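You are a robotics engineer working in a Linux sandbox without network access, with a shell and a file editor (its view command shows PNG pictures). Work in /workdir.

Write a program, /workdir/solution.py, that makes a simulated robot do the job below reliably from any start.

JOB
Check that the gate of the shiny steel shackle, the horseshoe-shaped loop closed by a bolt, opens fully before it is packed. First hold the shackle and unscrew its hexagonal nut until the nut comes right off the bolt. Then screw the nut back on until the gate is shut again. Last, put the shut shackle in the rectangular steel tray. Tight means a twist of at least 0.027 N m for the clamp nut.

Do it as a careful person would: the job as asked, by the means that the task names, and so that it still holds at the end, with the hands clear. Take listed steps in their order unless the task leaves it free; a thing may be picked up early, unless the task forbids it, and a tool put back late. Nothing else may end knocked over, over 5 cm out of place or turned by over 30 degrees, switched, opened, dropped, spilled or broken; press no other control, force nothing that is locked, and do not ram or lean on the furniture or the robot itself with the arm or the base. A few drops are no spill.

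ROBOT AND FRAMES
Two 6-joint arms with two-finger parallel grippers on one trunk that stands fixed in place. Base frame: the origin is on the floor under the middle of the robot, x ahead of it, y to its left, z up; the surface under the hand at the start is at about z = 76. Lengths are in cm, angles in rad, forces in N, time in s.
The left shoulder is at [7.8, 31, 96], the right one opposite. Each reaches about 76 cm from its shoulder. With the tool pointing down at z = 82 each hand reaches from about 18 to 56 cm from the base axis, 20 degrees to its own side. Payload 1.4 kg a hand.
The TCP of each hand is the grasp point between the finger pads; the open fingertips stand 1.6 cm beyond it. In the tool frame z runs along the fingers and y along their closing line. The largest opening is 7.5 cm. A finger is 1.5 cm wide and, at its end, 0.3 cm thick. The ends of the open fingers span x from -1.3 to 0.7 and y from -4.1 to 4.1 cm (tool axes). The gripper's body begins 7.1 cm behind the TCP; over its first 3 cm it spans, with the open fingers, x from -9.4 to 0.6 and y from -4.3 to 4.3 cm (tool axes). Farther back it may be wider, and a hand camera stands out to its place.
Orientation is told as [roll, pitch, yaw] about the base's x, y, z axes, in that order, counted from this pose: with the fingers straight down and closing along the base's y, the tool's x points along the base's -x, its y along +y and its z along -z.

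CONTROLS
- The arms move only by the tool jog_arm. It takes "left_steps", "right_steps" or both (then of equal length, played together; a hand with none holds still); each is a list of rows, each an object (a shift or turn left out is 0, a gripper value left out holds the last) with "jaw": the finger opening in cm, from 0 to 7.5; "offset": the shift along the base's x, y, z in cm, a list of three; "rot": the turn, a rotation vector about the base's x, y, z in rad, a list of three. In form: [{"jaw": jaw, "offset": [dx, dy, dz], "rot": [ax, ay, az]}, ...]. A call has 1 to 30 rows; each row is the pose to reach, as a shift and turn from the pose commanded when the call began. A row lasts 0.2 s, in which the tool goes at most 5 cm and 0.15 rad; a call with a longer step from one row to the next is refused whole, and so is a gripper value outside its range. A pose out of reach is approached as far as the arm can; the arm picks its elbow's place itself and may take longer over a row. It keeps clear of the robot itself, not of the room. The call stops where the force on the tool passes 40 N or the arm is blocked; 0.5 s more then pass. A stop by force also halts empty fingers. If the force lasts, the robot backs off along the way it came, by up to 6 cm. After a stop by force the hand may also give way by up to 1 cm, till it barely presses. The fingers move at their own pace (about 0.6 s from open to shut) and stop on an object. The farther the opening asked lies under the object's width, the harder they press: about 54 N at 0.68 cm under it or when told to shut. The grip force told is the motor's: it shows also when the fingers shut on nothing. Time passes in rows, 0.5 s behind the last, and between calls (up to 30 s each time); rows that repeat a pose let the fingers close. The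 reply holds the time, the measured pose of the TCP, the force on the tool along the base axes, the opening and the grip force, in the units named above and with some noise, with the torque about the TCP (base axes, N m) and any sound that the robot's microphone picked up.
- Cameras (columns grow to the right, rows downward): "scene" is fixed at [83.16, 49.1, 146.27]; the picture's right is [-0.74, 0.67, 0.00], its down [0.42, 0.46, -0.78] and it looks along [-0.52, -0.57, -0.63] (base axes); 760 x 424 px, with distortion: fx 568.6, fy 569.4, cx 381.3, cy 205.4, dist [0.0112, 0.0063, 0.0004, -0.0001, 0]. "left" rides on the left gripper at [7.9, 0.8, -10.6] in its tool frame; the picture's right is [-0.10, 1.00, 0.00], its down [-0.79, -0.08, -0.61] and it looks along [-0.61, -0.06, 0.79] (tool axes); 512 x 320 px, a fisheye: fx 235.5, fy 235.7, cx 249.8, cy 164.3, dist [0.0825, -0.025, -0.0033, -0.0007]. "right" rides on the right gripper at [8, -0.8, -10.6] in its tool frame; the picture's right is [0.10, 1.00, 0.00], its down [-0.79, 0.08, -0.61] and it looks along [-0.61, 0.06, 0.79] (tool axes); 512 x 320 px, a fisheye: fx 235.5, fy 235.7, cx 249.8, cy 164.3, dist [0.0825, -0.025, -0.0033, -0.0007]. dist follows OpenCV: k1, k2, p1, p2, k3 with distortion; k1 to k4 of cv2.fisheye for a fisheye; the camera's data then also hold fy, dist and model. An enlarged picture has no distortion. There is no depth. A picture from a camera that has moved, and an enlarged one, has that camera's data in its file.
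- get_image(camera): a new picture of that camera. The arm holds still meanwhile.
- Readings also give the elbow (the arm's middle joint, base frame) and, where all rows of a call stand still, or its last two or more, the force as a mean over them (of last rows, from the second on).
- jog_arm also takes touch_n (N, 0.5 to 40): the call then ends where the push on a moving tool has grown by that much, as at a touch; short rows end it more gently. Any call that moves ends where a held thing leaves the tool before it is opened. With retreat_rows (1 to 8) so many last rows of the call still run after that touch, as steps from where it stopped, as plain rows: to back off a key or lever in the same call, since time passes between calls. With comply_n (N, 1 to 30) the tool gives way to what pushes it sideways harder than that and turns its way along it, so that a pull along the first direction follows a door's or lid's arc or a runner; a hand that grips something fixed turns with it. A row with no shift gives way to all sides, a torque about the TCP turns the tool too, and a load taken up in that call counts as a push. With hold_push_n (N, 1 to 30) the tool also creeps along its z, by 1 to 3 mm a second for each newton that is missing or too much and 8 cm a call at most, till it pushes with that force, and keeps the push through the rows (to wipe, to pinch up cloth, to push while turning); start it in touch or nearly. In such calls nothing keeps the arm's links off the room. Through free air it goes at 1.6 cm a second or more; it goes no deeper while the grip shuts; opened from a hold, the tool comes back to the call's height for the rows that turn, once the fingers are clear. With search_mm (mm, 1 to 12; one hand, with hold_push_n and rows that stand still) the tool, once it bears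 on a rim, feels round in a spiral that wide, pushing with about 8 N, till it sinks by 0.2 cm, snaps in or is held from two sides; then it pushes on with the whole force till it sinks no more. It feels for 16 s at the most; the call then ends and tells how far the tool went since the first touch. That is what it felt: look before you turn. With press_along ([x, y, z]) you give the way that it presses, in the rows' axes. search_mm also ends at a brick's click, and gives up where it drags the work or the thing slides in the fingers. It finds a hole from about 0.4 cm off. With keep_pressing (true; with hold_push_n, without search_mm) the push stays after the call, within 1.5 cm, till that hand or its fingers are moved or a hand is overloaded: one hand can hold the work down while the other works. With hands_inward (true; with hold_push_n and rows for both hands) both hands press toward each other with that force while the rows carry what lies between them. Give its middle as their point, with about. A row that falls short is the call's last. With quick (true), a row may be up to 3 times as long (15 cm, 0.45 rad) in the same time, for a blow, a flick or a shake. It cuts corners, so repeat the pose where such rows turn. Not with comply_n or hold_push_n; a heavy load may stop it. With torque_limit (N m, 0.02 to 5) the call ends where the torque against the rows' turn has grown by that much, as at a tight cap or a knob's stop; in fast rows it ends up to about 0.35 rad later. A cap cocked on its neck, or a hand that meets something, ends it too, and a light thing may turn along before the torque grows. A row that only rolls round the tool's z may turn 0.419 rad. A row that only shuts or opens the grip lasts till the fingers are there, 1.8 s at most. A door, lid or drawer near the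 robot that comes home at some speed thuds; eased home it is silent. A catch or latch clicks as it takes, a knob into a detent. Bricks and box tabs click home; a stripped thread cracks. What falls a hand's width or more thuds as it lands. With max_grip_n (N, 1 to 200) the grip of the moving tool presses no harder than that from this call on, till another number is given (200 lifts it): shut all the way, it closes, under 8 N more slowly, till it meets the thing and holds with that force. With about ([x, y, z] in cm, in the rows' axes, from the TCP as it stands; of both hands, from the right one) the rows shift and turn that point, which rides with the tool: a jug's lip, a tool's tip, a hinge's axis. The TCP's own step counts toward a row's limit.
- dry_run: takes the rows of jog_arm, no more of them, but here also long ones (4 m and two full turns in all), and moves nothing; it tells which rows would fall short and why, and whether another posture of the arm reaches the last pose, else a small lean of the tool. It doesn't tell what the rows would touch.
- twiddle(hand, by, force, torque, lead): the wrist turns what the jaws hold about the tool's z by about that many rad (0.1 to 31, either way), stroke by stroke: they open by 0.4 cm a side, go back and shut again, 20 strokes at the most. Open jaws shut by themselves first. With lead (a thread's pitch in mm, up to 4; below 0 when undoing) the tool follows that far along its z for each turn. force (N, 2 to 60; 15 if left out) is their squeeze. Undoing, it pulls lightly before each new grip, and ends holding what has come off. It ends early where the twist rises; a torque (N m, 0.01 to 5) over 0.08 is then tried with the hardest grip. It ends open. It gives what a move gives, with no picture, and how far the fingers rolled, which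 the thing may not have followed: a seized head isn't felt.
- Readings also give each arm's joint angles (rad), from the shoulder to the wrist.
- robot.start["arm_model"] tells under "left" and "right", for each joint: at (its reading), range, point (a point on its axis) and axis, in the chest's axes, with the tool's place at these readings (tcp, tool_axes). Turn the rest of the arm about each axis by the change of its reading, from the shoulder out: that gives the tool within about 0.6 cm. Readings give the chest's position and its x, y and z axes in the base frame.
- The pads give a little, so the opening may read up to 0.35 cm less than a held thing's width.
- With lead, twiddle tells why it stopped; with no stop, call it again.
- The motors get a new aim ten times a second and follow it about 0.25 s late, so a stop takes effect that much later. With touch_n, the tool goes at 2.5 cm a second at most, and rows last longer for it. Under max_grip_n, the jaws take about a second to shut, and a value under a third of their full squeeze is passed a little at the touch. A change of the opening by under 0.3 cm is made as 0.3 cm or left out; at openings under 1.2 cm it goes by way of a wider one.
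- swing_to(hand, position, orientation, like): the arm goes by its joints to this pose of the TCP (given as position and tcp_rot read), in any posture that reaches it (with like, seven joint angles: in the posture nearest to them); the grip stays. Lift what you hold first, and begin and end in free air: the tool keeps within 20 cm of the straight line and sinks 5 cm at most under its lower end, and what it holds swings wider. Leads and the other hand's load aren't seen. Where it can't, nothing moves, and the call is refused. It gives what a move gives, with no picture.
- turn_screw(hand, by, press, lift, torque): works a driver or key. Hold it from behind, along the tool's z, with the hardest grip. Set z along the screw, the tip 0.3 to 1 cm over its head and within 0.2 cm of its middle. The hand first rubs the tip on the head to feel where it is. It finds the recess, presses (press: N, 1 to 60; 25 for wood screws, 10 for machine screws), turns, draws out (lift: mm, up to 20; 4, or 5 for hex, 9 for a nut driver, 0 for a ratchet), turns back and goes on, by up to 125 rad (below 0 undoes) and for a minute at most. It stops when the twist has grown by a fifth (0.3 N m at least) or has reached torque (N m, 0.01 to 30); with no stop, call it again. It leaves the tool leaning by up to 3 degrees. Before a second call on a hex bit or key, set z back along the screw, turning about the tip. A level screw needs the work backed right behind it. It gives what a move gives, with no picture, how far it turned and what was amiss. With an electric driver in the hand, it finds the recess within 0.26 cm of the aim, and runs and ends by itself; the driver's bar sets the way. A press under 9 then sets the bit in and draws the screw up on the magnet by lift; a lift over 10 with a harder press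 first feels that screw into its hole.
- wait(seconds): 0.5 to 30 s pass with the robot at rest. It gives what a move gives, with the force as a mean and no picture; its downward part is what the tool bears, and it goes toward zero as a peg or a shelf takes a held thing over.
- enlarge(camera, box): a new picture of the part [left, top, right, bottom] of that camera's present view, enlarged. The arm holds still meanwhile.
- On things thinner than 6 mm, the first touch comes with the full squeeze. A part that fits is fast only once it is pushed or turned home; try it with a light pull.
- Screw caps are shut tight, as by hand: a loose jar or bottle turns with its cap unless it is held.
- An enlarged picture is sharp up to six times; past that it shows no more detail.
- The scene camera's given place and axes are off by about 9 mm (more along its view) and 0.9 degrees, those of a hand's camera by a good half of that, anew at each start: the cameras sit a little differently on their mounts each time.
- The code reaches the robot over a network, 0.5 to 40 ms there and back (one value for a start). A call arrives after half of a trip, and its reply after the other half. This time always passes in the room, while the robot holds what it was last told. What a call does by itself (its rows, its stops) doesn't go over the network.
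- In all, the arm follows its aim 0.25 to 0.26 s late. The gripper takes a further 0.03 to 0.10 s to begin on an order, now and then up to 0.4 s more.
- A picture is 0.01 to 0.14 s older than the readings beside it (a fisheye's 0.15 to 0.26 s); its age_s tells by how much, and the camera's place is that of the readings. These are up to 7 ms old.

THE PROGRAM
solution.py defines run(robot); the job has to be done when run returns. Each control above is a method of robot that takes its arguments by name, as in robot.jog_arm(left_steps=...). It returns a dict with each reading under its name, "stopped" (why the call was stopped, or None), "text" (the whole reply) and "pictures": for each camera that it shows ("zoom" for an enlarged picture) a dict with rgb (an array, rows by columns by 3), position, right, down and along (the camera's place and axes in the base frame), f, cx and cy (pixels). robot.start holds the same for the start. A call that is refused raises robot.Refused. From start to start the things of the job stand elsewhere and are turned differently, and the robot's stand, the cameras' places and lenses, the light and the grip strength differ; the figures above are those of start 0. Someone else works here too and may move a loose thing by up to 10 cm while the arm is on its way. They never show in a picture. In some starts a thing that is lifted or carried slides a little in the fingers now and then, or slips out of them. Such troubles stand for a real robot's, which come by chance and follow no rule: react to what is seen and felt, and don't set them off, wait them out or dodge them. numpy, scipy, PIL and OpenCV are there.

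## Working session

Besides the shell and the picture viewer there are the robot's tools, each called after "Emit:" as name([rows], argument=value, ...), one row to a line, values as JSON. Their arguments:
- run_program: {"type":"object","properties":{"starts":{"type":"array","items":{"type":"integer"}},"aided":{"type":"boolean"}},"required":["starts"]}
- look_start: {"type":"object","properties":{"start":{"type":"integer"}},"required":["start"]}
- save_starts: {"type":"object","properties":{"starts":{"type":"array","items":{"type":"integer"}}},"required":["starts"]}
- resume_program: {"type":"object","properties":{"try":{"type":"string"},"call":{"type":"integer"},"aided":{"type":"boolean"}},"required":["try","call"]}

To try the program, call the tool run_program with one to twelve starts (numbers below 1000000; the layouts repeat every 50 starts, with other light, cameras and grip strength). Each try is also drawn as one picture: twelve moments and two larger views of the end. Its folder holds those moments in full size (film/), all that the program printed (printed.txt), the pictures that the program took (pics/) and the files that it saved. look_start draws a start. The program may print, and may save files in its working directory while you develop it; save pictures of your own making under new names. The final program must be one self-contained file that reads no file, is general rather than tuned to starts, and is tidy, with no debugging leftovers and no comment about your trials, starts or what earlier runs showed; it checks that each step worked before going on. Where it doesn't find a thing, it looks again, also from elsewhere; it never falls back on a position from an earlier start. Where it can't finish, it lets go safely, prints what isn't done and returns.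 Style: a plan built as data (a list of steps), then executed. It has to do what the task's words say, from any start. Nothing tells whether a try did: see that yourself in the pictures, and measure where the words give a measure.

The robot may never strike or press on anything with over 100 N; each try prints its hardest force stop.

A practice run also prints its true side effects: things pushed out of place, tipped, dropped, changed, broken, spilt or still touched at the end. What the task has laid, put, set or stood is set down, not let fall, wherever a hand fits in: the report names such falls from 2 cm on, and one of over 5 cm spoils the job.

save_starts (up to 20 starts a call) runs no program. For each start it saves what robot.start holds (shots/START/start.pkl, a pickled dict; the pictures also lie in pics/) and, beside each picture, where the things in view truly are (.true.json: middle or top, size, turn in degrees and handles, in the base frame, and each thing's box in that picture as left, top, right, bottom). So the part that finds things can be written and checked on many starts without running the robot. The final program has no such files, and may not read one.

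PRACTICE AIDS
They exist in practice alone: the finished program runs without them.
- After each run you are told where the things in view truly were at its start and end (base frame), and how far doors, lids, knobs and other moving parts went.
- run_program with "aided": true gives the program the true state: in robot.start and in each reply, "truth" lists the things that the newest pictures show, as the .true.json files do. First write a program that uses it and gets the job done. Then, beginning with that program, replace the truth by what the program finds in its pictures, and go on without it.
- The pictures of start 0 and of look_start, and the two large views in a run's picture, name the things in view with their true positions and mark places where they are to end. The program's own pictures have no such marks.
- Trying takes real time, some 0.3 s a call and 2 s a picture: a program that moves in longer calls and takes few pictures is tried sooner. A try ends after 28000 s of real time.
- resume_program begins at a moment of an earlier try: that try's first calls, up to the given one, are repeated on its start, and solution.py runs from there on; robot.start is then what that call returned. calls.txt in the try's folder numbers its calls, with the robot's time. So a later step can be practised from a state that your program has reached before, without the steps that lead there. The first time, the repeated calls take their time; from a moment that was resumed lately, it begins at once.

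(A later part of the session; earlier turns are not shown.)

```bash
cd /workdir; sed -n 901,1335p solution.py
```

```text
            raise Setback('the nut is not between the fingers')

    # Moving about the bolt ----------------------------------------------------------------------

    @staticmethod
    def stand_off(arm, place):
        arm.unfold()
        arm.rise(CLEAR_HEIGHT)
        arm.move(arm.chain.within_reach(high_pose(arm, *place)), 3)

    def hold_aside(self):
        """Takes the shackle back over the clear bench where it lay."""
        arm = self.holder
        place = pose(self.free_spot, (0, 0, heading(self.free_spot - arm.chain.shoulder)))
        arm.move(arm.chain.within_reach(shifted(z=8) @ self.resting(place, LEANS[0])))

    @property
    def stroke(self):
        """The lowest and the highest roll that the turner's wrist has room for."""
        return (-1, 2.02) if self.turner.side == 'right' else (-1.7, 1.32)

    @property
    def showing_roll(self):
        """The roll at which the holder's camera sees in between the turner's fingers."""
        return .7 * self.turner.sign

    @property
    def tip(self):
        """The point of the turner that is steered: the loose nut if it holds that, else its grasp point."""
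        return np.eye(4) if self.nut_in_hand is None else pose(self.nut_in_hand)

    def on_bolt(self, y, roll, lean=0., sunk=0.):
        """The turner's pose along the bolt with its tip at y; at no roll its camera is underneath.

        sunk shifts the tip toward the camera's side, and lean tilts the wrist the other way."""
        axis = self.seen[:3, 1]
        down = unit(axis * axis[2] - [0, 0, 1])
        T = pose(apply(self.seen, (0, y, 0)), np.column_stack([down, np.cross(axis, down), axis]))
        return T @ turned(z=roll) @ shifted(sunk) @ turned(y=lean) @ inv(self.tip)

    def off_from(self, target):
        return inv(target @ self.tip) @ self.turner.tool @ self.tip

    def bearing(self):
        """Where the turner is, in the terms of on_bolt: how far off the axis, y and roll."""
        at = self.off_from(self.on_bolt(0, 0))
        return Bearing(norm(at[:2, 3]), at[2, 3], heading(at[:, 0]))

    def centre(self, within, *place):
        """Brings the turner to a place of on_bolt, looking after every move."""
        for attempt in range(10):
            self.turner.settle(self.on_bolt(*place), .6, .45 * within)
            self.sight()
            if norm(self.off_from(self.on_bolt(*place))[:3, 3] * [1, 1, .6]) < within * (1 + .1 * attempt):
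                return
        raise Setback('the hand does not come to rest in line with the bolt')

    def roll(self, y, first, last, pitch=0., step=.12, **options):
        """Rolls the turner about the bolt; tells whether a torque limit ended that."""
        rolls = np.linspace(first, last, int(abs(last - first) / step) + 2)[1:]
        return self.turner.follow([self.on_bolt(y + pitch * (a - first) / (2 * np.pi), a) for a in rolls], **options)

    def grip_nut(self, roll):
        """Takes a new grip on the nut, with the fingertips clear of the shackle's ear.

        The open fingers roll to their place behind the nut, where they can catch on nothing."""
        if self.turner.opening < ROUND_NUT - .3:
            self.feel_shackle()
            self.turner.open(ROUND_NUT)
            self.turner.back_off(BEHIND_NUT)
        y = min(NUT_SEATED - 1.25, self.nut_y - NUT_AHEAD)
        self.centre(.5, y - BEHIND_NUT, roll)
        self.centre(.18, y, roll)
        self.read_nut()
        self.turner.grip(NUT_GRIP)
        self.feel_nut()
        return self.bearing().y

    def turn_nut(self, first, last, **options):
        """One stroke from a new grip; tells whether a torque limit ended it."""
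        stopped = self.roll(self.grip_nut(first), first, last, PITCH, touching=True, **options)
        self.nut_y += PITCH * (self.bearing().roll - first) / (2 * np.pi)
        return stopped

    def nut_comes_along(self):
        """Pulls lightly at the gripped nut, and tells whether it came off the bolt.

        The holder's arm gives way too, so what counts is how far the hand is seen to leave the shackle.
        The nut is off only when that is farther than the fingers could have slid on it."""
        def place():
            self.sight()
            return apply(inv(self.seen) @ self.turner.tool, (0, 0, NUT_AHEAD))

        def gain(pull):
            self.turner.move(tool @ shifted(z=-pull), .3, touching=True)
            return norm(place() - before)

        before, tool = place(), self.turner.tool
        if gain(1.2) > .2 or gain(0) > .15:
            if gain(3) > 1.8:
                self.feel_nut()
                return True
            gain(0)
        return False

    # The steps ----------------------------------------------------------------------------------

    def find_tray(self):
        self.tray = self.look_round(self.spot_tray, 'tray')

    def find_shackle(self):
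        self.lying = self.look_round(self.spot_shackle, 'shackle')
        if self.free_spot is None:
            self.free_spot = np.r_[apply(self.lying, SHACKLE_MIDDLE)[:2], BENCH]

    def calibrate(self):
        for arm in self.arms:
            for lookout in LOOKOUTS:
                self.stand_off(arm, lookout)
                pictures, openings = [], []
                for opening in (4, WIDE_OPEN):
                    arm.open(opening)
                    picture = arm.camera.close_up(arm.tool, [(0, -5.8, 0), (0, 5.8, 0)], 0)
                    pictures.append(Picture(picture.data, arm.camera.mount))
                    openings.append(arm.opening)
                fit = fit_mount(pictures, openings)
                if fit.score > SURE + .1:
                    arm.camera.mount = fit.pose
                    break
            else:
                raise Setback(f'the {arm.side} camera does not show its own fingers')
            self.stand_off(arm, PARKED)

    def clear_of_tray(self, arm, tool):
        """Whether the camera and the open fingers of a hand at this pose keep off the tray's walls."""
        points = apply(tool, [arm.camera.mount[:3, 3], (0, 4, 0), (0, -4, 0)])
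        over = np.maximum(points[:, 2] - BENCH - TRAY_SIZE[2], 0)
        return (np.hypot(inside_by(self.tray, points), over) > (2.8, 1, 1)).all()

    def best_grasp(self, arms, turns):
        """The grasp for the lying shackle: within reach, clear of the tray and, if it can be, fit for the work."""
        def drawbacks(grasp):
            arm, _, tool = grasp
            held = inv(tool) @ self.lying
            return arm.chain.shortfall(tool), not self.clear_of_tray(arm, tool), not suits_work(arm, held)
        return min((Grasp(arm, turn, upright(self.lying) @ ring_grasp(lean, turn))
                    for turn, lean, arm in product(turns, LEANS, arms)), key=drawbacks)

    def take_hold(self):
        """Picks the shackle up by its ring."""
        arm, turn, tool = self.best_grasp(self.arms if self.nut_in_hand is None else [self.holder], (0, np.pi))
        self.holder, self.turner = self.arms if arm is self.arms[0] else self.arms[::-1]
        earlier = self.spot_shackle(self.scene)
        arm.open(WIDE_OPEN)
        arm.move(arm.chain.within_reach(shifted(z=3) @ tool @ shifted(z=-10)), 3)
        self.lying = self.shackle_under(arm)
        now = self.spot_shackle(self.scene)
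        tool = self.best_grasp([arm], [turn]).tool
        for back in (6, 3, 1.2, 0, 0, 0, 0, 0):
            stop = tool @ shifted(z=-back)
            arm.settle(arm.chain.within_reach(stop) if back > 4 else stop, 1.5 if back > 2 else .6)
            was, self.lying = self.lying, find_shackle_near(arm.camera, self.lying, (CLOSE, WIDER))
            if norm(apply(self.lying, SHACKLE.corners) - apply(was, SHACKLE.corners), axis=1).max() > 1.5:
                raise Setback('the shackle has been moved')
            tool = self.best_grasp([arm], [turn]).tool
            if norm((tool - arm.tool)[:3, 3]) < .28:
                break
        else:
            raise Setback('the hand does not come to rest round the ring')
        self.held = inv(arm.tool) @ self.lying
        correction = self.scene.learn_offset(self.lying, *((earlier, 4.5) if now is None else (now, 12)))
        if self.tray is self.glimpses['scene']:
            self.tray = self.glimpses['scene'] = correction @ self.tray
        arm.grip(FULL_GRIP)
        self.feel_shackle()
        self.facts.add('held')
        arm.rise(CLEAR_HEIGHT)
        self.check_hold()

    def lay_aside(self):
        """Sets the shackle down where, and turned so that, a hand can take it as the work needs it."""
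        arm, choices = self.holder, []
        spots = self.free_spot, apply(self.tray, (0, 0, TRAY_FLOOR))
        for (rank, spot), turn, lean in product(enumerate(spots), np.arange(-4, 5) * .45, LEANS):
            tool = self.resting(pose(spot, (0, 0, heading(spot - arm.chain.shoulder) + turn)), lean)
            shackle = tool @ self.held
            lacking = self.arms[int(shackle[2, 2] < 0)].chain.shortfall(upright(shackle) @ ring_grasp(.65))
            cost = lacking + 8 * slant(shackle) + rank + abs(turn) / 4
            choices.append(((arm.chain.shortfall(tool), not self.clear_of_tray(arm, tool), cost), tool))
        self.stand_off(self.turner, PARKED)
        self.set_down(min(choices, key=lambda choice: choice[0])[1])

    def bring_hands_together(self):
        """Holds the shackle low over the bench, the nut tilted up toward the turner, which comes to it."""
        holder, turner = self.holder, self.turner
        self.check_hold()
        if not suits_work(holder, self.held):
            self.lay_aside()
            raise Setback('the shackle has to be taken anew')
        x, y, _ = self.free_spot
        y -= max(x - 52, 0) * np.tan(heading(self.free_spot - turner.chain.shoulder))
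        spot = np.array([np.clip(x, 48, 52), holder.sign * np.clip(holder.sign * y, 2, 13), BENCH + 11])
        turn = (sum(heading(spot - arm.chain.shoulder) for arm in self.arms) - holder.sign * np.pi / 2) / 2
        tool = turned(z=turn) @ turned(x=-.6 * holder.sign) @ ring_grasp(.65)
        holder.settle(pose(spot - (tool @ self.held)[:3, 3]) @ tool)
        self.check_hold()
        self.seen, self.between = holder.tool @ self.held, np.eye(4)
        if self.nut_in_hand is None:
            turner.open(ROUND_NUT)
        if self.bearing().aside > 3:
            turner.move(self.on_bolt(-16, .5), 3)
        self.facts.discard('hands apart')
        for y in (-10, -7):
            turner.move(self.on_bolt(y, .5))
            self.sight((WIDER, WIDEST))
        self.centre(.3, -5.8, .5)

    def unscrew(self):
        low, high = self.stroke
        for _ in range(20):
            self.turn_nut(high, low)
            if self.nut_y < NUT_AT_THREAD + .1 and self.nut_comes_along():
                self.nut_in_hand = np.array([0, 0, NUT_AHEAD])
                return
        raise Setback('the nut does not come off the thread')

    def take_nut_off(self):
        """Holds the nut well clear of the bolt and sees that it is."""
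        self.turner.move(self.on_bolt(NUT_AT_TIP - 2, self.showing_roll))
        self.read_loose_nut()
        if self.bearing().y > NUT_AT_TIP - 1:
            raise Setback('the nut is not clear of the bolt')

    def slip_nut_on(self, roll, push, allowance):
        """Tries once to get the nut over the end of the bolt, and tells whether it went.

        The nut has less play than the arms. So it is offered aslant, till the bolt's edge dips into
        its hole, drawn sideways against that edge, which centres it, and only then straightened."""
        lean, hook = .25, .4
        self.sight()
        self.turner.settle(self.on_bolt(NUT_AT_TIP - 1, roll), .6)
        self.read_loose_nut()
        self.centre(.18, NUT_AT_TIP - .5, roll, lean, -hook)
        for place in ((push - .25, roll, lean, -hook), (push - .25, roll, lean, hook),
                      (push, roll, 0, hook), (push, roll, 0, 0)):
            self.turner.move(self.on_bolt(*place) @ shifted(*allowance), .12, .02, touching=True)
        self.sight()
        if self.bearing().aside < .25 and self.bearing().y < NUT_AT_THREAD - .1:
            self.turner.move(self.on_bolt(push, roll), .12, .02, touching=True)
            self.sight()
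        self.feel_nut()
        return self.bearing().y > NUT_AT_THREAD - .2 and self.bearing().aside < .25

    def start_thread(self):
        """Puts the nut on the bolt and turns it, under a light push, till the thread holds.

        After a miss, the next offer allows for the side to which the nut has strayed."""
        roll, push, allowance = self.showing_roll, NUT_AT_THREAD + .4, np.zeros(2)
        for _ in range(8):
            if self.slip_nut_on(roll, push, allowance):
                self.roll(push, roll, self.stroke[1], touching=True, torque_limit=.15)
                if not self.nut_comes_along():
                    self.nut_in_hand, self.nut_y = None, NUT_AT_THREAD
                    return
            else:
                allowance = np.clip(allowance - .6 * self.off_from(self.on_bolt(0, roll))[:2, 3], -.4, .4)
            self.turner.move(self.on_bolt(NUT_AT_TIP - 2.5, self.bearing().roll), .4, touching=True)
        raise Setback('the nut does not take the thread')

    def run_nut_down(self):
        for _ in range(20):
            if self.turn_nut(*self.stroke, torque_limit=SEAT_TORQUE) and self.nut_y > NUT_SEATED - .1:
                return
        raise Setback('the nut does not reach its seat')

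    def tighten(self):
        """Twists the nut against its seat and lets go under the twist, so that it isn't turned back."""
        if not self.turn_nut(-.7, 0, step=.03, torque_limit=SEAT_TORQUE):
            self.facts.discard('nut down')
            raise Setback('the nut still turns freely')
        self.sight()
        _, y, roll = self.bearing()
        self.roll(y, roll, roll + .1, step=.03, touching=True)
        twisted = self.read_nut()
        self.turner.open(ROUND_NUT)
        if abs(np.sin(3 * (self.read_nut() - twisted))) > .35 or self.nut_y < NUT_SEATED - .1:
            raise Setback('the nut did not stay against its seat')

    def part_hands(self):
        self.turner.back_off(7)
        self.stand_off(self.turner, PARKED)

    def resting(self, place, lean):
        """The holder's pose that sets the shackle down on the middle of a level frame, with this lean."""
        tool = turned(y=-lean) @ FINGERS_DOWN
        corners = apply(tool @ self.held, SHACKLE.corners)
        low, high = corners.min(0), corners.max(0)
        return place @ shifted(*-(low + high)[:2] / 2, -low[2]) @ tool

    def place_in_tray(self):
        """The holder's pose that lays the shackle flattest and nearest to the middle of the tray."""
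        arm, choices = self.holder, []
        turn = heading(self.tray[:3, 3] - arm.chain.shoulder)
        for x, y, lean in product(range(-6, 7, 2), range(-4, 5), np.arange(-.5, .86, .05)):
            spot = *apply(self.tray, (x, y, 0))[:2], BENCH + TRAY_FLOOR
            tool = self.resting(pose(spot, (0, 0, turn)), lean)
            room = inside_by(self.tray, apply(tool @ self.held, SHACKLE.corners)).min()
            if room > 1.5 and self.clear_of_tray(arm, tool):
                choices.append((15 * slant(tool @ self.held) - min(room, 4) + .1 * np.hypot(x, y), tool))
        for _, tool in sorted(choices, key=lambda choice: choice[0]):
            if not arm.chain.shortfall(shifted(z=4) @ tool):
                return tool
        raise Setback('the tray is out of reach')

    def lay_in_tray(self):
        """Carries the shackle over the tray, following that if it has been moved, and sets it down."""
        arm = self.holder
        arm.rise(CLEAR_HEIGHT)
        self.check_hold()
        self.turner.camera.learn_offset(self.tray, self.spot_tray(self.turner.camera), 4.5)
        for _ in range(5):
            arm.move(arm.chain.within_reach(shifted(z=8) @ self.place_in_tray()))
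            self.check_hold()
            was = self.tray
            self.find_tray()
            if norm((self.tray - was)[:2, 3]) < 1.5:
                return self.set_down(self.place_in_tray())
        raise Setback('the tray does not stay in one place')

    def set_down(self, tool):
        """Lowers the shackle toward this pose of the holder till it is borne, and lets go."""
        arm = self.holder
        if arm.lower(tool) > 2.2:
            arm.rise(CLEAR_HEIGHT)
            raise Setback('the shackle meets something on its way down')
        self.feel_shackle()
        arm.open(WIDE_OPEN)
        self.facts.discard('held')
        arm.move(arm.chain.within_reach(shifted(z=10) @ arm.tool @ shifted(z=-4)), .8)

    def confirm(self):
        """Takes the hand away and sees that the shackle lies in the tray."""
        self.facts.discard('laid down')
        self.stand_off(self.holder, PARKED)
        self.find_tray()
        self.find_shackle()
        if inside_by(self.tray, apply(self.lying, SHACKLE_MIDDLE)) < 1.5:
            raise Setback('the shackle is not within the walls')
        self.facts.add('laid down')

    # After a setback ----------------------------------------------------------------------------

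    def take_stock(self):
        """Parts the hands and drops the facts that no longer hold."""
        holder, turner = self.holder, self.turner
        if not holder.holds(RING_WIDTHS):
            self.facts -= {'held', 'shackle found', 'tray found'}
            holder.let_go()
        if self.nut_in_hand is not None and not turner.holds(NUT_WIDTHS):
            self.facts -= {'nut loose', 'gate opened'}
            self.nut_in_hand, self.nut_y = None, NUT_AT_THREAD - .15
        if 'hands apart' not in self.facts:
            self.facts = self.facts - {'hands together'} | {'hands apart'}
            if 'held' not in self.facts:
                holder.back_off(7)
            if self.nut_in_hand is None:
                if 'held' not in self.facts and turner.holds(NUT_WIDTHS):
                    turner.lower(shifted(z=BENCH + 4 - turner.tool[2, 3]) @ turner.tool)
                turner.open(ROUND_NUT)
            turner.back_off(7)
        if 'held' not in self.facts or 'nut tight' in self.facts:
            self.stand_off(turner, PARKED)
        if 'held' not in self.facts:
            self.stand_off(holder, PARKED)

    def put_away(self, arm):
        """Sets whatever the hand holds on the clear bench, and takes the hand away."""
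        if arm.holds(RING_WIDTHS) or arm.holds(NUT_WIDTHS):
            spot = self.free_spot + (0, 4 * arm.sign, 2)
            tool = pose(spot, (0, 0, heading(spot - arm.chain.shoulder))) @ turned(y=-.75) @ FINGERS_DOWN
            arm.rise(CLEAR_HEIGHT)
            arm.lower(arm.chain.within_reach(tool))
            arm.let_go()
        self.stand_off(arm, PARKED)

    def give_up(self):
        """Empties the hands one after the other, so that neither is in the other's way."""
        with suppress(Setback):
            self.stand_off(self.turner, PARKED)
        for arm in (self.holder, self.turner):
            with suppress(Setback):
                self.put_away(arm)


# ----------------------------------------------------------------------------------------------
# The plan
# ----------------------------------------------------------------------------------------------

# A step is due while neither the fact that it gives nor the one that it is needed for holds.
Step = namedtuple('Step', 'name action gives needed_for tries')

PLAN = [
    Step('find the tray', Job.find_tray, 'tray found', 'laid down', 2),
    Step('find the shackle', Job.find_shackle, 'shackle found', 'laid down', 2),
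    Step('find how the hand cameras sit', Job.calibrate, 'calibrated', 'laid down', 3),
    Step('take hold of the shackle', Job.take_hold, 'held', 'laid down', 8),
    Step('bring the free hand to the nut', Job.bring_hands_together, 'hands together', 'nut tight', 8),
    Step('unscrew the nut', Job.unscrew, 'nut loose', 'gate opened', 6),
    Step('take the nut right off the bolt', Job.take_nut_off, 'gate opened', 'nut on', 4),
    Step('start the nut on the thread again', Job.start_thread, 'nut on', 'nut down', 6),
    Step('screw the nut down', Job.run_nut_down, 'nut down', 'nut tight', 6),
    Step('tighten the nut', Job.tighten, 'nut tight', 'laid down', 6),
    Step('take the free hand away', Job.part_hands, 'hands apart', 'laid down', 3),
    Step('lay the shackle in the tray', Job.lay_in_tray, 'laid down', 'packed', 6),
    Step('see that it lies in the tray', Job.confirm, 'packed', 'packed', 3),
]


def run(robot):
    job, setbacks = Job(robot), Counter()
    while due := [step for step in PLAN if not {step.gives, step.needed_for} & job.facts]:
        step = due[0]
        if setbacks[step] == step.tries:
            job.give_up()
            print(f"Not done: {'; '.join(step.name for step in due)}.")
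            return
        try:
            step.action(job)
            job.facts.add(step.gives)
            print(f'Done: {step.name}.')
        except Setback as setback:
            print(f'Could not {step.name}: {setback}.')
            setbacks[step] += 1
            with suppress(Setback):
                job.take_stock()
```

Emit:
run_program(starts=[32,33,34,35,36,37,38,39,40,41,42,43])

```text
start 32: the program ran to its end; ended at 660 s after 459 calls; force stops 0; side effects: none; picture: runs/055_start32/film.png
truly, at the start (base frame, cm): gate clamp middle [57.1, 9.6, 77.4], turned 0.0 degrees; steel tray middle [40.1, -8.1, 78.0], turned -48.0 degrees; rusty plate middle [46.9, -37.3, 76.1], turned -135.0 degrees; scrap plate middle [53.3, -30.9, 76.1], turned -135.0 degrees; angle iron middle [59.4, -25.3, 77.7], turned 126.0 degrees; clamp nut middle [53.8, 7.5, 77.6], turned 0.0 degrees; stone chip middle [63.0, -23.3, 76.8], turned -104.0 degrees; stone chip middle [64.6, -19.9, 76.7], turned -78.0 degrees; stone chip middle [65.5, -26.3, 76.5], turned -125.0 degrees; stone chip middle [67.2, -20.2, 76.4], turned -62.0 degrees; cement flake middle [50.6, -47.6, 76.2], turned -16.0 degrees; stone chip middle [67.4, -23.7, 76.3], turned -29.0 degrees; cement flake middle [63.1, -34.9, 76.2], turned -46.0 degrees
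truly, at the end (base frame, cm): gate clamp middle [40.3, -9.2, 77.8], turned -52.0 degrees; steel tray middle [40.1, -8.1, 78.0], turned -48.0 degrees; rusty plate middle [46.9, -37.3, 76.1], turned -135.0 degrees; cement flake middle [50.6, -47.6, 76.2], turned -16.0 degrees; scrap plate middle [53.3, -30.9, 76.1], turned -135.0 degrees; polish tin middle [21.9, -62.9, 77.4], turned -135.0 degrees; angle iron middle [59.4, -25.3, 77.7], turned 126.0 degrees; clamp nut middle [36.6, -8.0, 78.0], turned -52.0 degrees; gear wheel middle [48.9, -65.9, 80.0], turned -135.0 degrees; cement flake middle [63.1, -34.9, 76.2], turned -46.0 degrees; stone chip middle [64.1, -39.6, 76.4], turned -112.0 degrees; wax tin middle [28.7, -71.1, 77.7], turned -135.0 degrees; stone chip middle [63.0, -23.3, 76.8], turned -104.0 degrees; stone chip middle [65.5, -26.3, 76.5], turned -125.0 degrees; stone chip middle [67.8, -40.1, 76.4], turned -36.0 degrees; stone chip middle [68.4, -34.3, 76.4], turned -121.0 degrees
Done: find the tray.
Done: find the shackle.
Done: find how the hand cameras sit.
Done: take hold of the shackle.
Done: bring the free hand to the nut.
Done: unscrew the nut.
Done: take the nut right off the bolt.
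Done: start the nut on the thread again.
Done: screw the nut down.
Done: tighten the nut.
Done: take the free hand away.
Done: lay the shackle in the tray.
Done: see that it lies in the tray.

start 33: the program ran to its end; ended at 685 s after 489 calls; force stops 0; side effects: none; picture: runs/055_start33/film.png
truly, at the start (base frame, cm): gate clamp middle [57.1, 9.6, 77.4], turned 0.0 degrees; steel tray middle [42.0, -4.4, 78.0], turned 148.0 degrees; clamp nut middle [53.8, 7.5, 77.6], turned 0.0 degrees; rusty plate middle [46.9, -37.3, 76.1], turned -135.0 degrees; scrap plate middle [53.3, -30.9, 76.1], turned -135.0 degrees; angle iron middle [59.4, -25.3, 77.7], turned 126.0 degrees
truly, at the end (base frame, cm): gate clamp middle [43.0, -4.2, 77.8], turned -44.0 degrees; steel tray middle [42.0, -4.4, 78.0], turned 148.0 degrees; rusty plate middle [46.9, -37.3, 76.1], turned -135.0 degrees; scrap plate middle [53.3, -30.9, 76.1], turned -135.0 degrees; polish tin middle [21.9, -62.9, 77.4], turned -135.0 degrees; angle iron middle [59.4, -25.3, 77.7], turned 126.0 degrees; gear wheel middle [48.9, -65.9, 80.0], turned -135.0 degrees; stone chip middle [64.1, -39.6, 76.4], turned -112.0 degrees; wax tin middle [28.7, -71.1, 77.7], turned -135.0 degrees; clamp nut middle [39.1, -3.5, 78.0], turned -44.0 degrees; stone chip middle [67.8, -40.1, 76.4], turned -36.0 degrees; square bar middle [63.7, -57.4, 76.7], turned -135.0 degrees; wire offcut middle [61.6, -61.1, 77.6], turned -137.0 degrees
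truly, parts that move: pliers handle turns from 0 (shut) to 32 (open) degrees: 0 at the start, 0 to 0 on the way, 0 at the end
Done: find the tray.
Done: find the shackle.
Done: find how the hand cameras sit.
Done: take hold of the shackle.
Done: bring the free hand to the nut.
Done: unscrew the nut.
Done: take the nut right off the bolt.
Done: start the nut on the thread again.
Done: screw the nut down.
Done: tighten the nut.
Done: take the free hand away.
Done: lay the shackle in the tray.
Done: see that it lies in the tray.

start 34: the program ran to its end; ended at 697 s after 481 calls; force stops 0; side effects: none; picture: runs/055_start34/film.png
truly, at the start (base frame, cm): gate clamp middle [53.5, 6.1, 77.4], turned 0.0 degrees; steel tray middle [39.9, -13.4, 78.0], turned -155.0 degrees; clamp nut middle [50.2, 3.9, 77.6], turned 0.0 degrees; rusty plate middle [43.4, -40.9, 76.1], turned -135.0 degrees; scrap plate middle [49.8, -34.4, 76.1], turned -135.0 degrees; angle iron middle [55.9, -28.8, 77.7], turned 126.0 degrees; stone chip middle [59.4, -26.8, 76.8], turned -104.0 degrees; stone chip middle [61.0, -23.5, 76.7], turned -78.0 degrees; stone chip middle [63.7, -23.8, 76.4], turned -62.0 degrees; stone chip middle [62.0, -29.8, 76.5], turned -125.0 degrees; stone chip middle [63.9, -27.3, 76.3], turned -29.0 degrees; stone chip middle [67.3, -18.6, 76.3], turned -170.0 degrees
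truly, at the end (base frame, cm): gate clamp middle [41.2, -14.0, 77.8], turned -55.0 degrees; steel tray middle [39.9, -13.4, 78.0], turned -155.0 degrees; rusty plate middle [43.4, -40.9, 76.1], turned -135.0 degrees; scrap plate middle [49.8, -34.4, 76.1], turned -135.0 degrees; angle iron middle [55.9, -28.8, 77.7], turned 126.0 degrees; cement flake middle [54.9, -47.8, 76.2], turned -32.0 degrees; cement flake middle [56.2, -45.6, 76.1], turned -5.0 degrees; cement flake middle [52.6, -53.2, 76.2], turned 3.0 degrees; clamp nut middle [37.5, -12.5, 78.0], turned -55.0 degrees; stone chip middle [60.6, -43.2, 76.4], turned -112.0 degrees; cement flake middle [56.7, -54.5, 76.2], turned -10.0 degrees; stone chip middle [59.4, -26.8, 76.8], turned -104.0 degrees; cement flake middle [59.3, -52.7, 76.2], turned -24.0 degrees; cement flake middle [60.7, -49.9, 76.2], turned -57.0 degrees; stone chip middle [62.0, -29.8, 76.5], turned -125.0 degrees; polish tin middle [18.4, -66.5, 77.4], turned -135.0 degrees
Done: find the tray.
Done: find the shackle.
Done: find how the hand cameras sit.
Done: take hold of the shackle.
Done: bring the free hand to the nut.
Done: unscrew the nut.
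Done: take the nut right off the bolt.
Done: start the nut on the thread again.
Done: screw the nut down.
Done: tighten the nut.
Done: take the free hand away.
Done: lay the shackle in the tray.
Done: see that it lies in the tray.

start 35: the program ran to its end; ended at 673 s after 453 calls; force stops 0; side effects: none; picture: runs/055_start35/film.png
truly, at the start (base frame, cm): gate clamp middle [57.1, 9.6, 77.4], turned 0.0 degrees; steel tray middle [34.8, -11.6, 78.0], turned -113.0 degrees; clamp nut middle [53.8, 7.5, 77.6], turned 0.0 degrees; rusty plate middle [46.9, -37.3, 76.1], turned -135.0 degrees; scrap plate middle [53.3, -30.9, 76.1], turned -135.0 degrees; angle iron middle [59.4, -25.3, 77.7], turned 126.0 degrees; stone chip middle [63.0, -23.3, 76.8], turned -104.0 degrees; stone chip middle [64.6, -19.9, 76.7], turned -78.0 degrees; stone chip middle [65.5, -26.3, 76.5], turned -125.0 degrees; stone chip middle [67.2, -20.2, 76.4], turned -62.0 degrees; stone chip middle [67.4, -23.7, 76.3], turned -29.0 degrees
truly, at the end (base frame, cm): gate clamp middle [34.8, -13.0, 77.8], turned -58.0 degrees; steel tray middle [34.8, -11.6, 78.0], turned -113.0 degrees; rusty plate middle [46.9, -37.3, 76.1], turned -135.0 degrees; cement flake middle [50.6, -47.6, 76.2], turned -16.0 degrees; scrap plate middle [53.3, -30.9, 76.1], turned -135.0 degrees; clamp nut middle [31.2, -11.4, 78.0], turned -58.0 degrees; cement flake middle [56.2, -49.6, 76.2], turned 3.0 degrees; polish tin middle [21.9, -62.9, 77.4], turned -135.0 degrees; cement flake middle [54.3, -52.8, 76.1], turned 26.0 degrees; cement flake middle [58.4, -44.2, 76.2], turned -32.0 degrees; cement flake middle [59.8, -42.1, 76.1], turned -5.0 degrees; angle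 iron middle [59.4, -25.3, 77.7], turned 126.0 degrees; cement flake middle [57.0, -53.6, 76.2], turned -102.0 degrees; wire end middle [59.9, -47.8, 76.1], turned -92.0 degrees; cement flake middle [61.4, -44.1, 76.2], turned -115.0 degrees; gear wheel middle [48.9, -65.9, 80.0], turned -135.0 degrees
Done: find the tray.
Done: find the shackle.
Done: find how the hand cameras sit.
Done: take hold of the shackle.
Done: bring the free hand to the nut.
Done: unscrew the nut.
Done: take the nut right off the bolt.
Done: start the nut on the thread again.
Done: screw the nut down.
Done: tighten the nut.
Done: take the free hand away.
Done: lay the shackle in the tray.
Done: see that it lies in the tray.

start 36: the program ran to its end; ended at 673 s after 468 calls; force stops 0; side effects: none; picture: runs/055_start36/film.png
truly, at the start (base frame, cm): gate clamp middle [57.1, 9.6, 77.4], turned 0.0 degrees; steel tray middle [40.4, -8.4, 78.0], turned -138.0 degrees; rusty plate middle [46.9, -37.3, 76.1], turned -135.0 degrees; scrap plate middle [53.3, -30.9, 76.1], turned -135.0 degrees; angle iron middle [59.4, -25.3, 77.7], turned 126.0 degrees; clamp nut middle [53.8, 7.5, 77.6], turned 0.0 degrees; stone chip middle [63.0, -23.3, 76.8], turned -104.0 degrees; stone chip middle [64.6, -19.9, 76.7], turned -78.0 degrees; stone chip middle [65.5, -26.3, 76.5], turned -125.0 degrees
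truly, at the end (base frame, cm): gate clamp middle [40.8, -8.6, 77.8], turned -48.0 degrees; steel tray middle [40.4, -8.4, 78.0], turned -138.0 degrees; rusty plate middle [46.9, -37.3, 76.1], turned -135.0 degrees; scrap plate middle [53.3, -30.9, 76.1], turned -135.0 degrees; cement flake middle [56.2, -49.6, 76.2], turned 3.0 degrees; polish tin middle [21.9, -62.9, 77.4], turned -135.0 degrees; angle iron middle [59.4, -25.3, 77.7], turned 126.0 degrees; clamp nut middle [36.9, -7.6, 78.0], turned -48.0 degrees; gear wheel middle [48.9, -65.9, 80.0], turned -135.0 degrees; stone chip middle [64.1, -39.6, 76.4], turned -112.0 degrees; wax tin middle [28.7, -71.1, 77.7], turned -135.0 degrees; stone chip middle [63.0, -23.3, 76.8], turned -104.0 degrees; stone chip middle [65.5, -26.3, 76.5], turned -125.0 degrees; stone chip middle [67.8, -40.1, 76.4], turned -36.0 degrees; stone chip middle [68.4, -34.3, 76.4], turned -121.0 degrees; stone chip middle [64.6, -19.9, 76.7], turned -78.0 degrees
truly, parts that move: pliers handle turns from 0 (shut) to 32 (open) degrees: 0 at the start, 0 to 0 on the way, 0 at the end
Done: find the tray.
Done: find the shackle.
Done: find how the hand cameras sit.
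Done: take hold of the shackle.
Done: bring the free hand to the nut.
Done: unscrew the nut.
Done: take the nut right off the bolt.
Done: start the nut on the thread again.
Done: screw the nut down.
Done: tighten the nut.
Done: take the free hand away.
Done: lay the shackle in the tray.
Done: see that it lies in the tray.

start 37: the program ran to its end; ended at 712 s after 507 calls; force stops 0; side effects: none; picture: runs/055_start37/film.png
truly, at the start (base frame, cm): gate clamp middle [50.0, 9.6, 77.4], turned 0.0 degrees; steel tray middle [35.2, -11.9, 78.0], turned 54.0 degrees; clamp nut middle [46.7, 7.4, 77.6], turned 0.0 degrees; angle iron middle [52.3, -25.3, 77.7], turned 126.0 degrees; scrap plate middle [46.2, -30.9, 76.1], turned -135.0 degrees; rusty plate middle [39.8, -37.3, 76.1], turned -135.0 degrees; stone chip middle [55.9, -23.3, 76.8], turned -104.0 degrees; stone chip middle [57.5, -20.0, 76.7], turned -78.0 degrees
truly, at the end (base frame, cm): gate clamp middle [36.5, -12.5, 77.8], turned -60.0 degrees; steel tray middle [35.2, -11.9, 78.0], turned 54.0 degrees; rusty plate middle [39.8, -37.3, 76.1], turned -135.0 degrees; scrap plate middle [46.2, -30.9, 76.1], turned -135.0 degrees; cement flake middle [51.3, -44.2, 76.2], turned -32.0 degrees; cement flake middle [49.1, -49.7, 76.2], turned 3.0 degrees; angle iron middle [52.3, -25.3, 77.7], turned 126.0 degrees; stone chip middle [57.0, -39.6, 76.4], turned -112.0 degrees; cement flake middle [55.8, -49.2, 76.2], turned -24.0 degrees; gear wheel middle [41.8, -65.9, 80.0], turned -135.0 degrees; clamp nut middle [32.9, -10.7, 78.0], turned -60.0 degrees; stone chip middle [55.9, -23.3, 76.8], turned -104.0 degrees; stone chip middle [60.7, -40.1, 76.4],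 turned -36.0 degrees; stone chip middle [58.4, -26.3, 76.5], turned -125.0 degrees; stone chip middle [61.4, -34.3, 76.4], turned -121.0 degrees; polish tin middle [14.8, -62.9, 77.4], turned -135.0 degrees
truly, parts that move: pliers handle turns from 0 (shut) to 32 (open) degrees: 0 at the start, 0 to 0 on the way, 0 at the end
Done: find the tray.
Done: find the shackle.
Done: find how the hand cameras sit.
Done: take hold of the shackle.
Done: bring the free hand to the nut.
Done: unscrew the nut.
Done: take the nut right off the bolt.
Done: start the nut on the thread again.
Done: screw the nut down.
Done: tighten the nut.
Done: take the free hand away.
Done: lay the shackle in the tray.
Done: see that it lies in the tray.

start 38: the program ran to its end; ended at 789 s after 593 calls; force stops 0; side effects: none; picture: runs/055_start38/film.png
truly, at the start (base frame, cm): gate clamp middle [57.1, 16.7, 77.4], turned 0.0 degrees; steel tray middle [43.8, -7.2, 78.0], turned -133.0 degrees; clamp nut middle [53.8, 14.5, 77.6], turned 0.0 degrees; rusty plate middle [46.9, -30.3, 76.1], turned -135.0 degrees; scrap plate middle [53.3, -23.8, 76.1], turned -135.0 degrees; angle iron middle [59.4, -18.2, 77.7], turned 126.0 degrees; stone chip middle [63.0, -16.2, 76.8], turned -104.0 degrees
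truly, at the end (base frame, cm): gate clamp middle [44.9, -7.0, 77.8], turned -43.0 degrees; steel tray middle [43.8, -7.2, 78.0], turned -133.0 degrees; rusty plate middle [46.9, -30.3, 76.1], turned -135.0 degrees; cement flake middle [50.6, -40.6, 76.2], turned -16.0 degrees; polish tin middle [21.9, -55.9, 77.4], turned -135.0 degrees; gear wheel middle [48.9, -58.9, 80.0], turned -135.0 degrees; wax tin middle [28.6, -64.0, 77.7], turned -135.0 degrees; cement flake middle [58.4, -37.2, 76.2], turned -32.0 degrees; scrap plate middle [53.3, -23.8, 76.1], turned -135.0 degrees; clamp nut middle [41.0, -6.3, 78.0], turned -43.0 degrees; stone chip middle [64.1, -32.6, 76.4], turned -112.0 degrees; angle iron middle [59.4, -18.2, 77.7], turned 126.0 degrees; cement flake middle [63.1, -27.8, 76.2], turned -46.0 degrees; wire offcut middle [61.6, -54.1, 77.6], turned -137.0 degrees; square bar middle [63.6, -50.4, 76.7], turned -135.0 degrees; brass bush middle [33.2, -75.7, 79.5], slid to 0.0 (shut 0.0, open 2.0)
truly, parts that move: brass bush slides from 0 (shut) to 20 (open) mm: 0 at the start, 0 to 0 on the way, 0 at the end
Done: find the tray.
Done: find the shackle.
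Done: find how the hand cameras sit.
Done: take hold of the shackle.
Done: bring the free hand to the nut.
Done: unscrew the nut.
Done: take the nut right off the bolt.
Done: start the nut on the thread again.
Done: screw the nut down.
Done: tighten the nut.
Done: take the free hand away.
Done: lay the shackle in the tray.
Done: see that it lies in the tray.

start 39: the program ran to its end; ended at 692 s after 461 calls; force stops 0; side effects: none; picture: runs/055_start39/film.png
truly, at the start (base frame, cm): gate clamp middle [53.5, 6.1, 77.4], turned 0.0 degrees; steel tray middle [32.5, -20.6, 78.0], turned 66.0 degrees; rusty plate middle [43.4, -40.9, 76.1], turned -135.0 degrees; scrap plate middle [49.8, -34.4, 76.1], turned -135.0 degrees; clamp nut middle [50.2, 3.9, 77.6], turned 0.0 degrees; angle iron middle [55.9, -28.8, 77.7], turned 126.0 degrees; stone chip middle [59.4, -26.8, 76.8], turned -104.0 degrees; stone chip middle [61.0, -23.5, 76.7], turned -78.0 degrees; stone chip middle [63.7, -23.8, 76.4], turned -62.0 degrees; stone chip middle [62.0, -29.8, 76.5], turned -125.0 degrees; stone chip middle [63.9, -27.3, 76.3], turned -29.0 degrees; cement flake middle [59.6, -38.4, 76.2], turned -46.0 degrees
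truly, at the end (base frame, cm): gate clamp middle [35.1, -18.7, 77.8], turned -66.0 degrees; steel tray middle [32.5, -20.6, 78.0], turned 66.0 degrees; rusty plate middle [43.4, -40.9, 76.1], turned -135.0 degrees; scrap plate middle [49.8, -34.4, 76.1], turned -135.0 degrees; cement flake middle [47.0, -51.2, 76.2], turned -16.0 degrees; clamp nut middle [31.8, -16.5, 78.0], turned -66.0 degrees; angle iron middle [55.9, -28.8, 77.7], turned 126.0 degrees; cement flake middle [54.9, -47.8, 76.2], turned -32.0 degrees; cement flake middle [56.2, -45.6, 76.1], turned -5.0 degrees; cement flake middle [52.6, -53.2, 76.2], turned 3.0 degrees; cement flake middle [50.8, -56.4, 76.1], turned 26.0 degrees; cement flake middle [57.9, -47.6, 76.2], turned -115.0 degrees; cement flake middle [59.6, -38.4, 76.2], turned -46.0 degrees; wire end middle [56.4, -51.3, 76.1], turned -92.0 degrees; cement flake middle [53.5, -57.2, 76.2], turned -102.0 degrees; stone chip middle [60.6, -43.2, 76.4], turned -112.0 degrees
Done: find the tray.
Done: find the shackle.
Done: find how the hand cameras sit.
Done: take hold of the shackle.
Done: bring the free hand to the nut.
Done: unscrew the nut.
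Done: take the nut right off the bolt.
Done: start the nut on the thread again.
Done: screw the nut down.
Done: tighten the nut.
Done: take the free hand away.
Done: lay the shackle in the tray.
Done: see that it lies in the tray.

start 40: the program ran to its end; ended at 734 s after 538 calls; force stops 0; side effects: none; picture: runs/055_start40/film.png
truly, at the start (base frame, cm): gate clamp middle [60.6, 13.2, 77.4], turned 0.0 degrees; steel tray middle [39.9, -6.1, 78.0], turned 140.0 degrees; clamp nut middle [57.3, 11.0, 77.6], turned 0.0 degrees; rusty plate middle [50.4, -33.8, 76.1], turned -135.0 degrees; scrap plate middle [56.9, -27.4, 76.1], turned -135.0 degrees; angle iron middle [62.9, -21.8, 77.7], turned 126.0 degrees; stone chip middle [66.5, -19.8, 76.8], turned -104.0 degrees; stone chip middle [68.1, -16.4, 76.7], turned -78.0 degrees; stone chip middle [69.0, -22.8, 76.5], turned -125.0 degrees
truly, at the end (base frame, cm): gate clamp middle [41.3, -8.4, 77.8], turned -43.0 degrees; steel tray middle [39.9, -6.1, 78.0], turned 140.0 degrees; rusty plate middle [50.4, -33.8, 76.1], turned -135.0 degrees; polish tin middle [25.5, -59.4, 77.4], turned -135.0 degrees; scrap plate middle [56.9, -27.4, 76.1], turned -135.0 degrees; cement flake middle [59.7, -46.1, 76.2], turned 3.0 degrees; wax tin middle [32.2, -67.5, 77.7], turned -135.0 degrees; gear wheel middle [52.4, -62.4, 80.0], turned -135.0 degrees; clamp nut middle [37.4, -7.7, 78.0], turned -43.0 degrees; cement flake middle [61.9, -40.7, 76.2], turned -32.0 degrees; cement flake middle [63.3, -38.6, 76.1], turned -5.0 degrees; cement flake middle [63.8, -47.5, 76.2], turned -10.0 degrees; angle iron middle [62.9, -21.8, 77.7], turned 126.0 degrees; cement flake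 middle [66.6, -31.3, 76.2], turned -46.0 degrees; cement flake middle [66.4, -45.7, 76.2], turned -24.0 degrees; stone chip middle [67.6, -36.1, 76.4], turned -112.0 degrees
Done: find the tray.
Done: find the shackle.
Done: find how the hand cameras sit.
Done: take hold of the shackle.
Done: bring the free hand to the nut.
Done: unscrew the nut.
Done: take the nut right off the bolt.
Done: start the nut on the thread again.
Done: screw the nut down.
Could not tighten the nut: the nut did not stay against its seat.
Done: bring the free hand to the nut.
Could not tighten the nut: the nut did not stay against its seat.
Done: bring the free hand to the nut.
Done: tighten the nut.
Done: take the free hand away.
Done: lay the shackle in the tray.
Done: see that it lies in the tray.

start 41: the program ran to its end; ended at 695 s after 483 calls; force stops 0; side effects: none; picture: runs/055_start41/film.png
truly, at the start (base frame, cm): gate clamp middle [57.1, 9.6, 77.4], turned 0.0 degrees; steel tray middle [40.7, -9.5, 78.0], turned 3.0 degrees; clamp nut middle [53.8, 7.5, 77.6], turned 0.0 degrees; rusty plate middle [46.9, -37.3, 76.1], turned -135.0 degrees; scrap plate middle [53.3, -30.9, 76.1], turned -135.0 degrees; angle iron middle [59.4, -25.3, 77.7], turned 126.0 degrees
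truly, at the end (base frame, cm): gate clamp middle [42.5, -10.6, 77.8], turned -48.0 degrees; steel tray middle [40.7, -9.5, 78.0], turned 3.0 degrees; rusty plate middle [46.9, -37.3, 76.1], turned -135.0 degrees; scrap plate middle [53.3, -30.9, 76.1], turned -135.0 degrees; polish tin middle [21.9, -62.9, 77.4], turned -135.0 degrees; clamp nut middle [38.7, -9.6, 78.0], turned -48.0 degrees; angle iron middle [59.4, -25.3, 77.7], turned 126.0 degrees; gear wheel middle [48.9, -65.9, 80.0], turned -135.0 degrees; stone chip middle [64.1, -39.6, 76.4], turned -112.0 degrees; wax tin middle [28.7, -71.1, 77.7], turned -135.0 degrees; stone chip middle [63.0, -23.3, 76.8], turned -104.0 degrees; stone chip middle [65.5, -26.3, 76.5], turned -125.0 degrees; stone chip middle [67.8, -40.1, 76.4], turned -36.0 degrees; stone chip middle [68.4, -34.3, 76.4], turned -121.0 degrees; square bar middle [63.7, -57.4, 76.7], turned -135.0 degrees; wire offcut middle [61.6, -61.1, 77.6], turned -137.0 degrees
Done: find the tray.
Done: find the shackle.
Done: find how the hand cameras sit.
Done: take hold of the shackle.
Done: bring the free hand to the nut.
Done: unscrew the nut.
Done: take the nut right off the bolt.
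Done: start the nut on the thread again.
Done: screw the nut down.
Done: tighten the nut.
Done: take the free hand away.
Done: lay the shackle in the tray.
Done: see that it lies in the tray.

start 42: the program ran to its end; ended at 708 s after 514 calls; force stops 0; side effects: none; picture: runs/055_start42/film.png
truly, at the start (base frame, cm): gate clamp middle [57.1, 9.6, 77.4], turned 0.0 degrees; steel tray middle [36.1, -7.6, 78.0], turned -126.0 degrees; clamp nut middle [53.8, 7.5, 77.6], turned 0.0 degrees; rusty plate middle [46.9, -37.3, 76.1], turned -135.0 degrees; scrap plate middle [53.3, -30.9, 76.1], turned -135.0 degrees; angle iron middle [59.4, -25.3, 77.7], turned 126.0 degrees; stone chip middle [63.0, -23.3, 76.8], turned -104.0 degrees; stone chip middle [64.6, -19.9, 76.7], turned -78.0 degrees; stone chip middle [65.5, -26.3, 76.5], turned -125.0 degrees
truly, at the end (base frame, cm): gate clamp middle [37.1, -7.3, 77.8], turned -48.0 degrees; steel tray middle [36.1, -7.6, 78.0], turned -126.0 degrees; rusty plate middle [46.9, -37.3, 76.1], turned -135.0 degrees; scrap plate middle [53.3, -30.9, 76.1], turned -135.0 degrees; cement flake middle [56.2, -49.6, 76.2], turned 3.0 degrees; cement flake middle [58.4, -44.2, 76.2], turned -32.0 degrees; polish tin middle [21.9, -62.9, 77.4], turned -135.0 degrees; angle iron middle [59.4, -25.3, 77.7], turned 126.0 degrees; clamp nut middle [33.3, -6.3, 78.0], turned -48.0 degrees; gear wheel middle [48.9, -65.9, 80.0], turned -135.0 degrees; stone chip middle [64.1, -39.6, 76.4], turned -112.0 degrees; cement flake middle [62.8, -49.2, 76.2], turned -24.0 degrees; wax tin middle [28.7, -71.1, 77.7], turned -135.0 degrees; stone chip middle [63.0, -23.3, 76.8], turned -104.0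 degrees; stone chip middle [65.5, -26.3, 76.5], turned -125.0 degrees; stone chip middle [67.8, -40.1, 76.4], turned -36.0 degrees
truly, parts that move: pliers handle turns from 0 (shut) to 32 (open) degrees: 0 at the start, 0 to 0 on the way, 0 at the end
Done: find the tray.
Done: find the shackle.
Done: find how the hand cameras sit.
Done: take hold of the shackle.
Done: bring the free hand to the nut.
Done: unscrew the nut.
Done: take the nut right off the bolt.
Done: start the nut on the thread again.
Done: screw the nut down.
Done: tighten the nut.
Done: take the free hand away.
Done: lay the shackle in the tray.
Done: see that it lies in the tray.

start 43: the program ran to its end; ended at 247 s after 156 calls; force stops 0; side effects: none; picture: runs/055_start43/film.png
truly, at the start (base frame, cm): gate clamp middle [68.5, 12.1, 77.4], turned 45.0 degrees; steel tray middle [66.6, -11.6, 78.0], turned 93.0 degrees
truly, at the end (base frame, cm): gate clamp middle [68.5, 12.1, 77.4], turned 45.0 degrees; steel tray middle [66.6, -11.6, 78.0], turned 93.0 degrees
Done: find the tray.
Done: find the shackle.
Done: find how the hand cameras sit.
Could not take hold of the shackle: the left arm cannot reach [68. 12. 81.].
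Done: find the tray.
Done: find the shackle.
Could not take hold of the shackle: the left arm cannot reach [68. 12. 81.].
Done: find the tray.
Done: find the shackle.
Could not take hold of the shackle: the left arm cannot reach [68. 12. 81.].
Done: find the tray.
Done: find the shackle.
Could not take hold of the shackle: the left arm cannot reach [68. 12. 81.].
Done: find the tray.
Done: find the shackle.
Could not take hold of the shackle: the left arm cannot reach [68. 12. 80.].
Done: find the tray.
Done: find the shackle.
Could not take hold of the shackle: the left arm cannot reach [68. 12. 81.].
Done: find the tray.
Done: find the shackle.
Could not take hold of the shackle: the left arm cannot reach [68. 12. 81.].
Done: find the tray.
Done: find the shackle.
Could not take hold of the shackle: the left arm cannot reach [68. 12. 81.].
Done: find the tray.
Done: find the shackle.
Not done: take hold of the shackle; bring the free hand to the nut; unscrew the nut; take the nut right off the bolt; start the nut on the thread again; screw the nut down; tighten the nut; lay the shackle in the tray; see that it lies in the tray.
```

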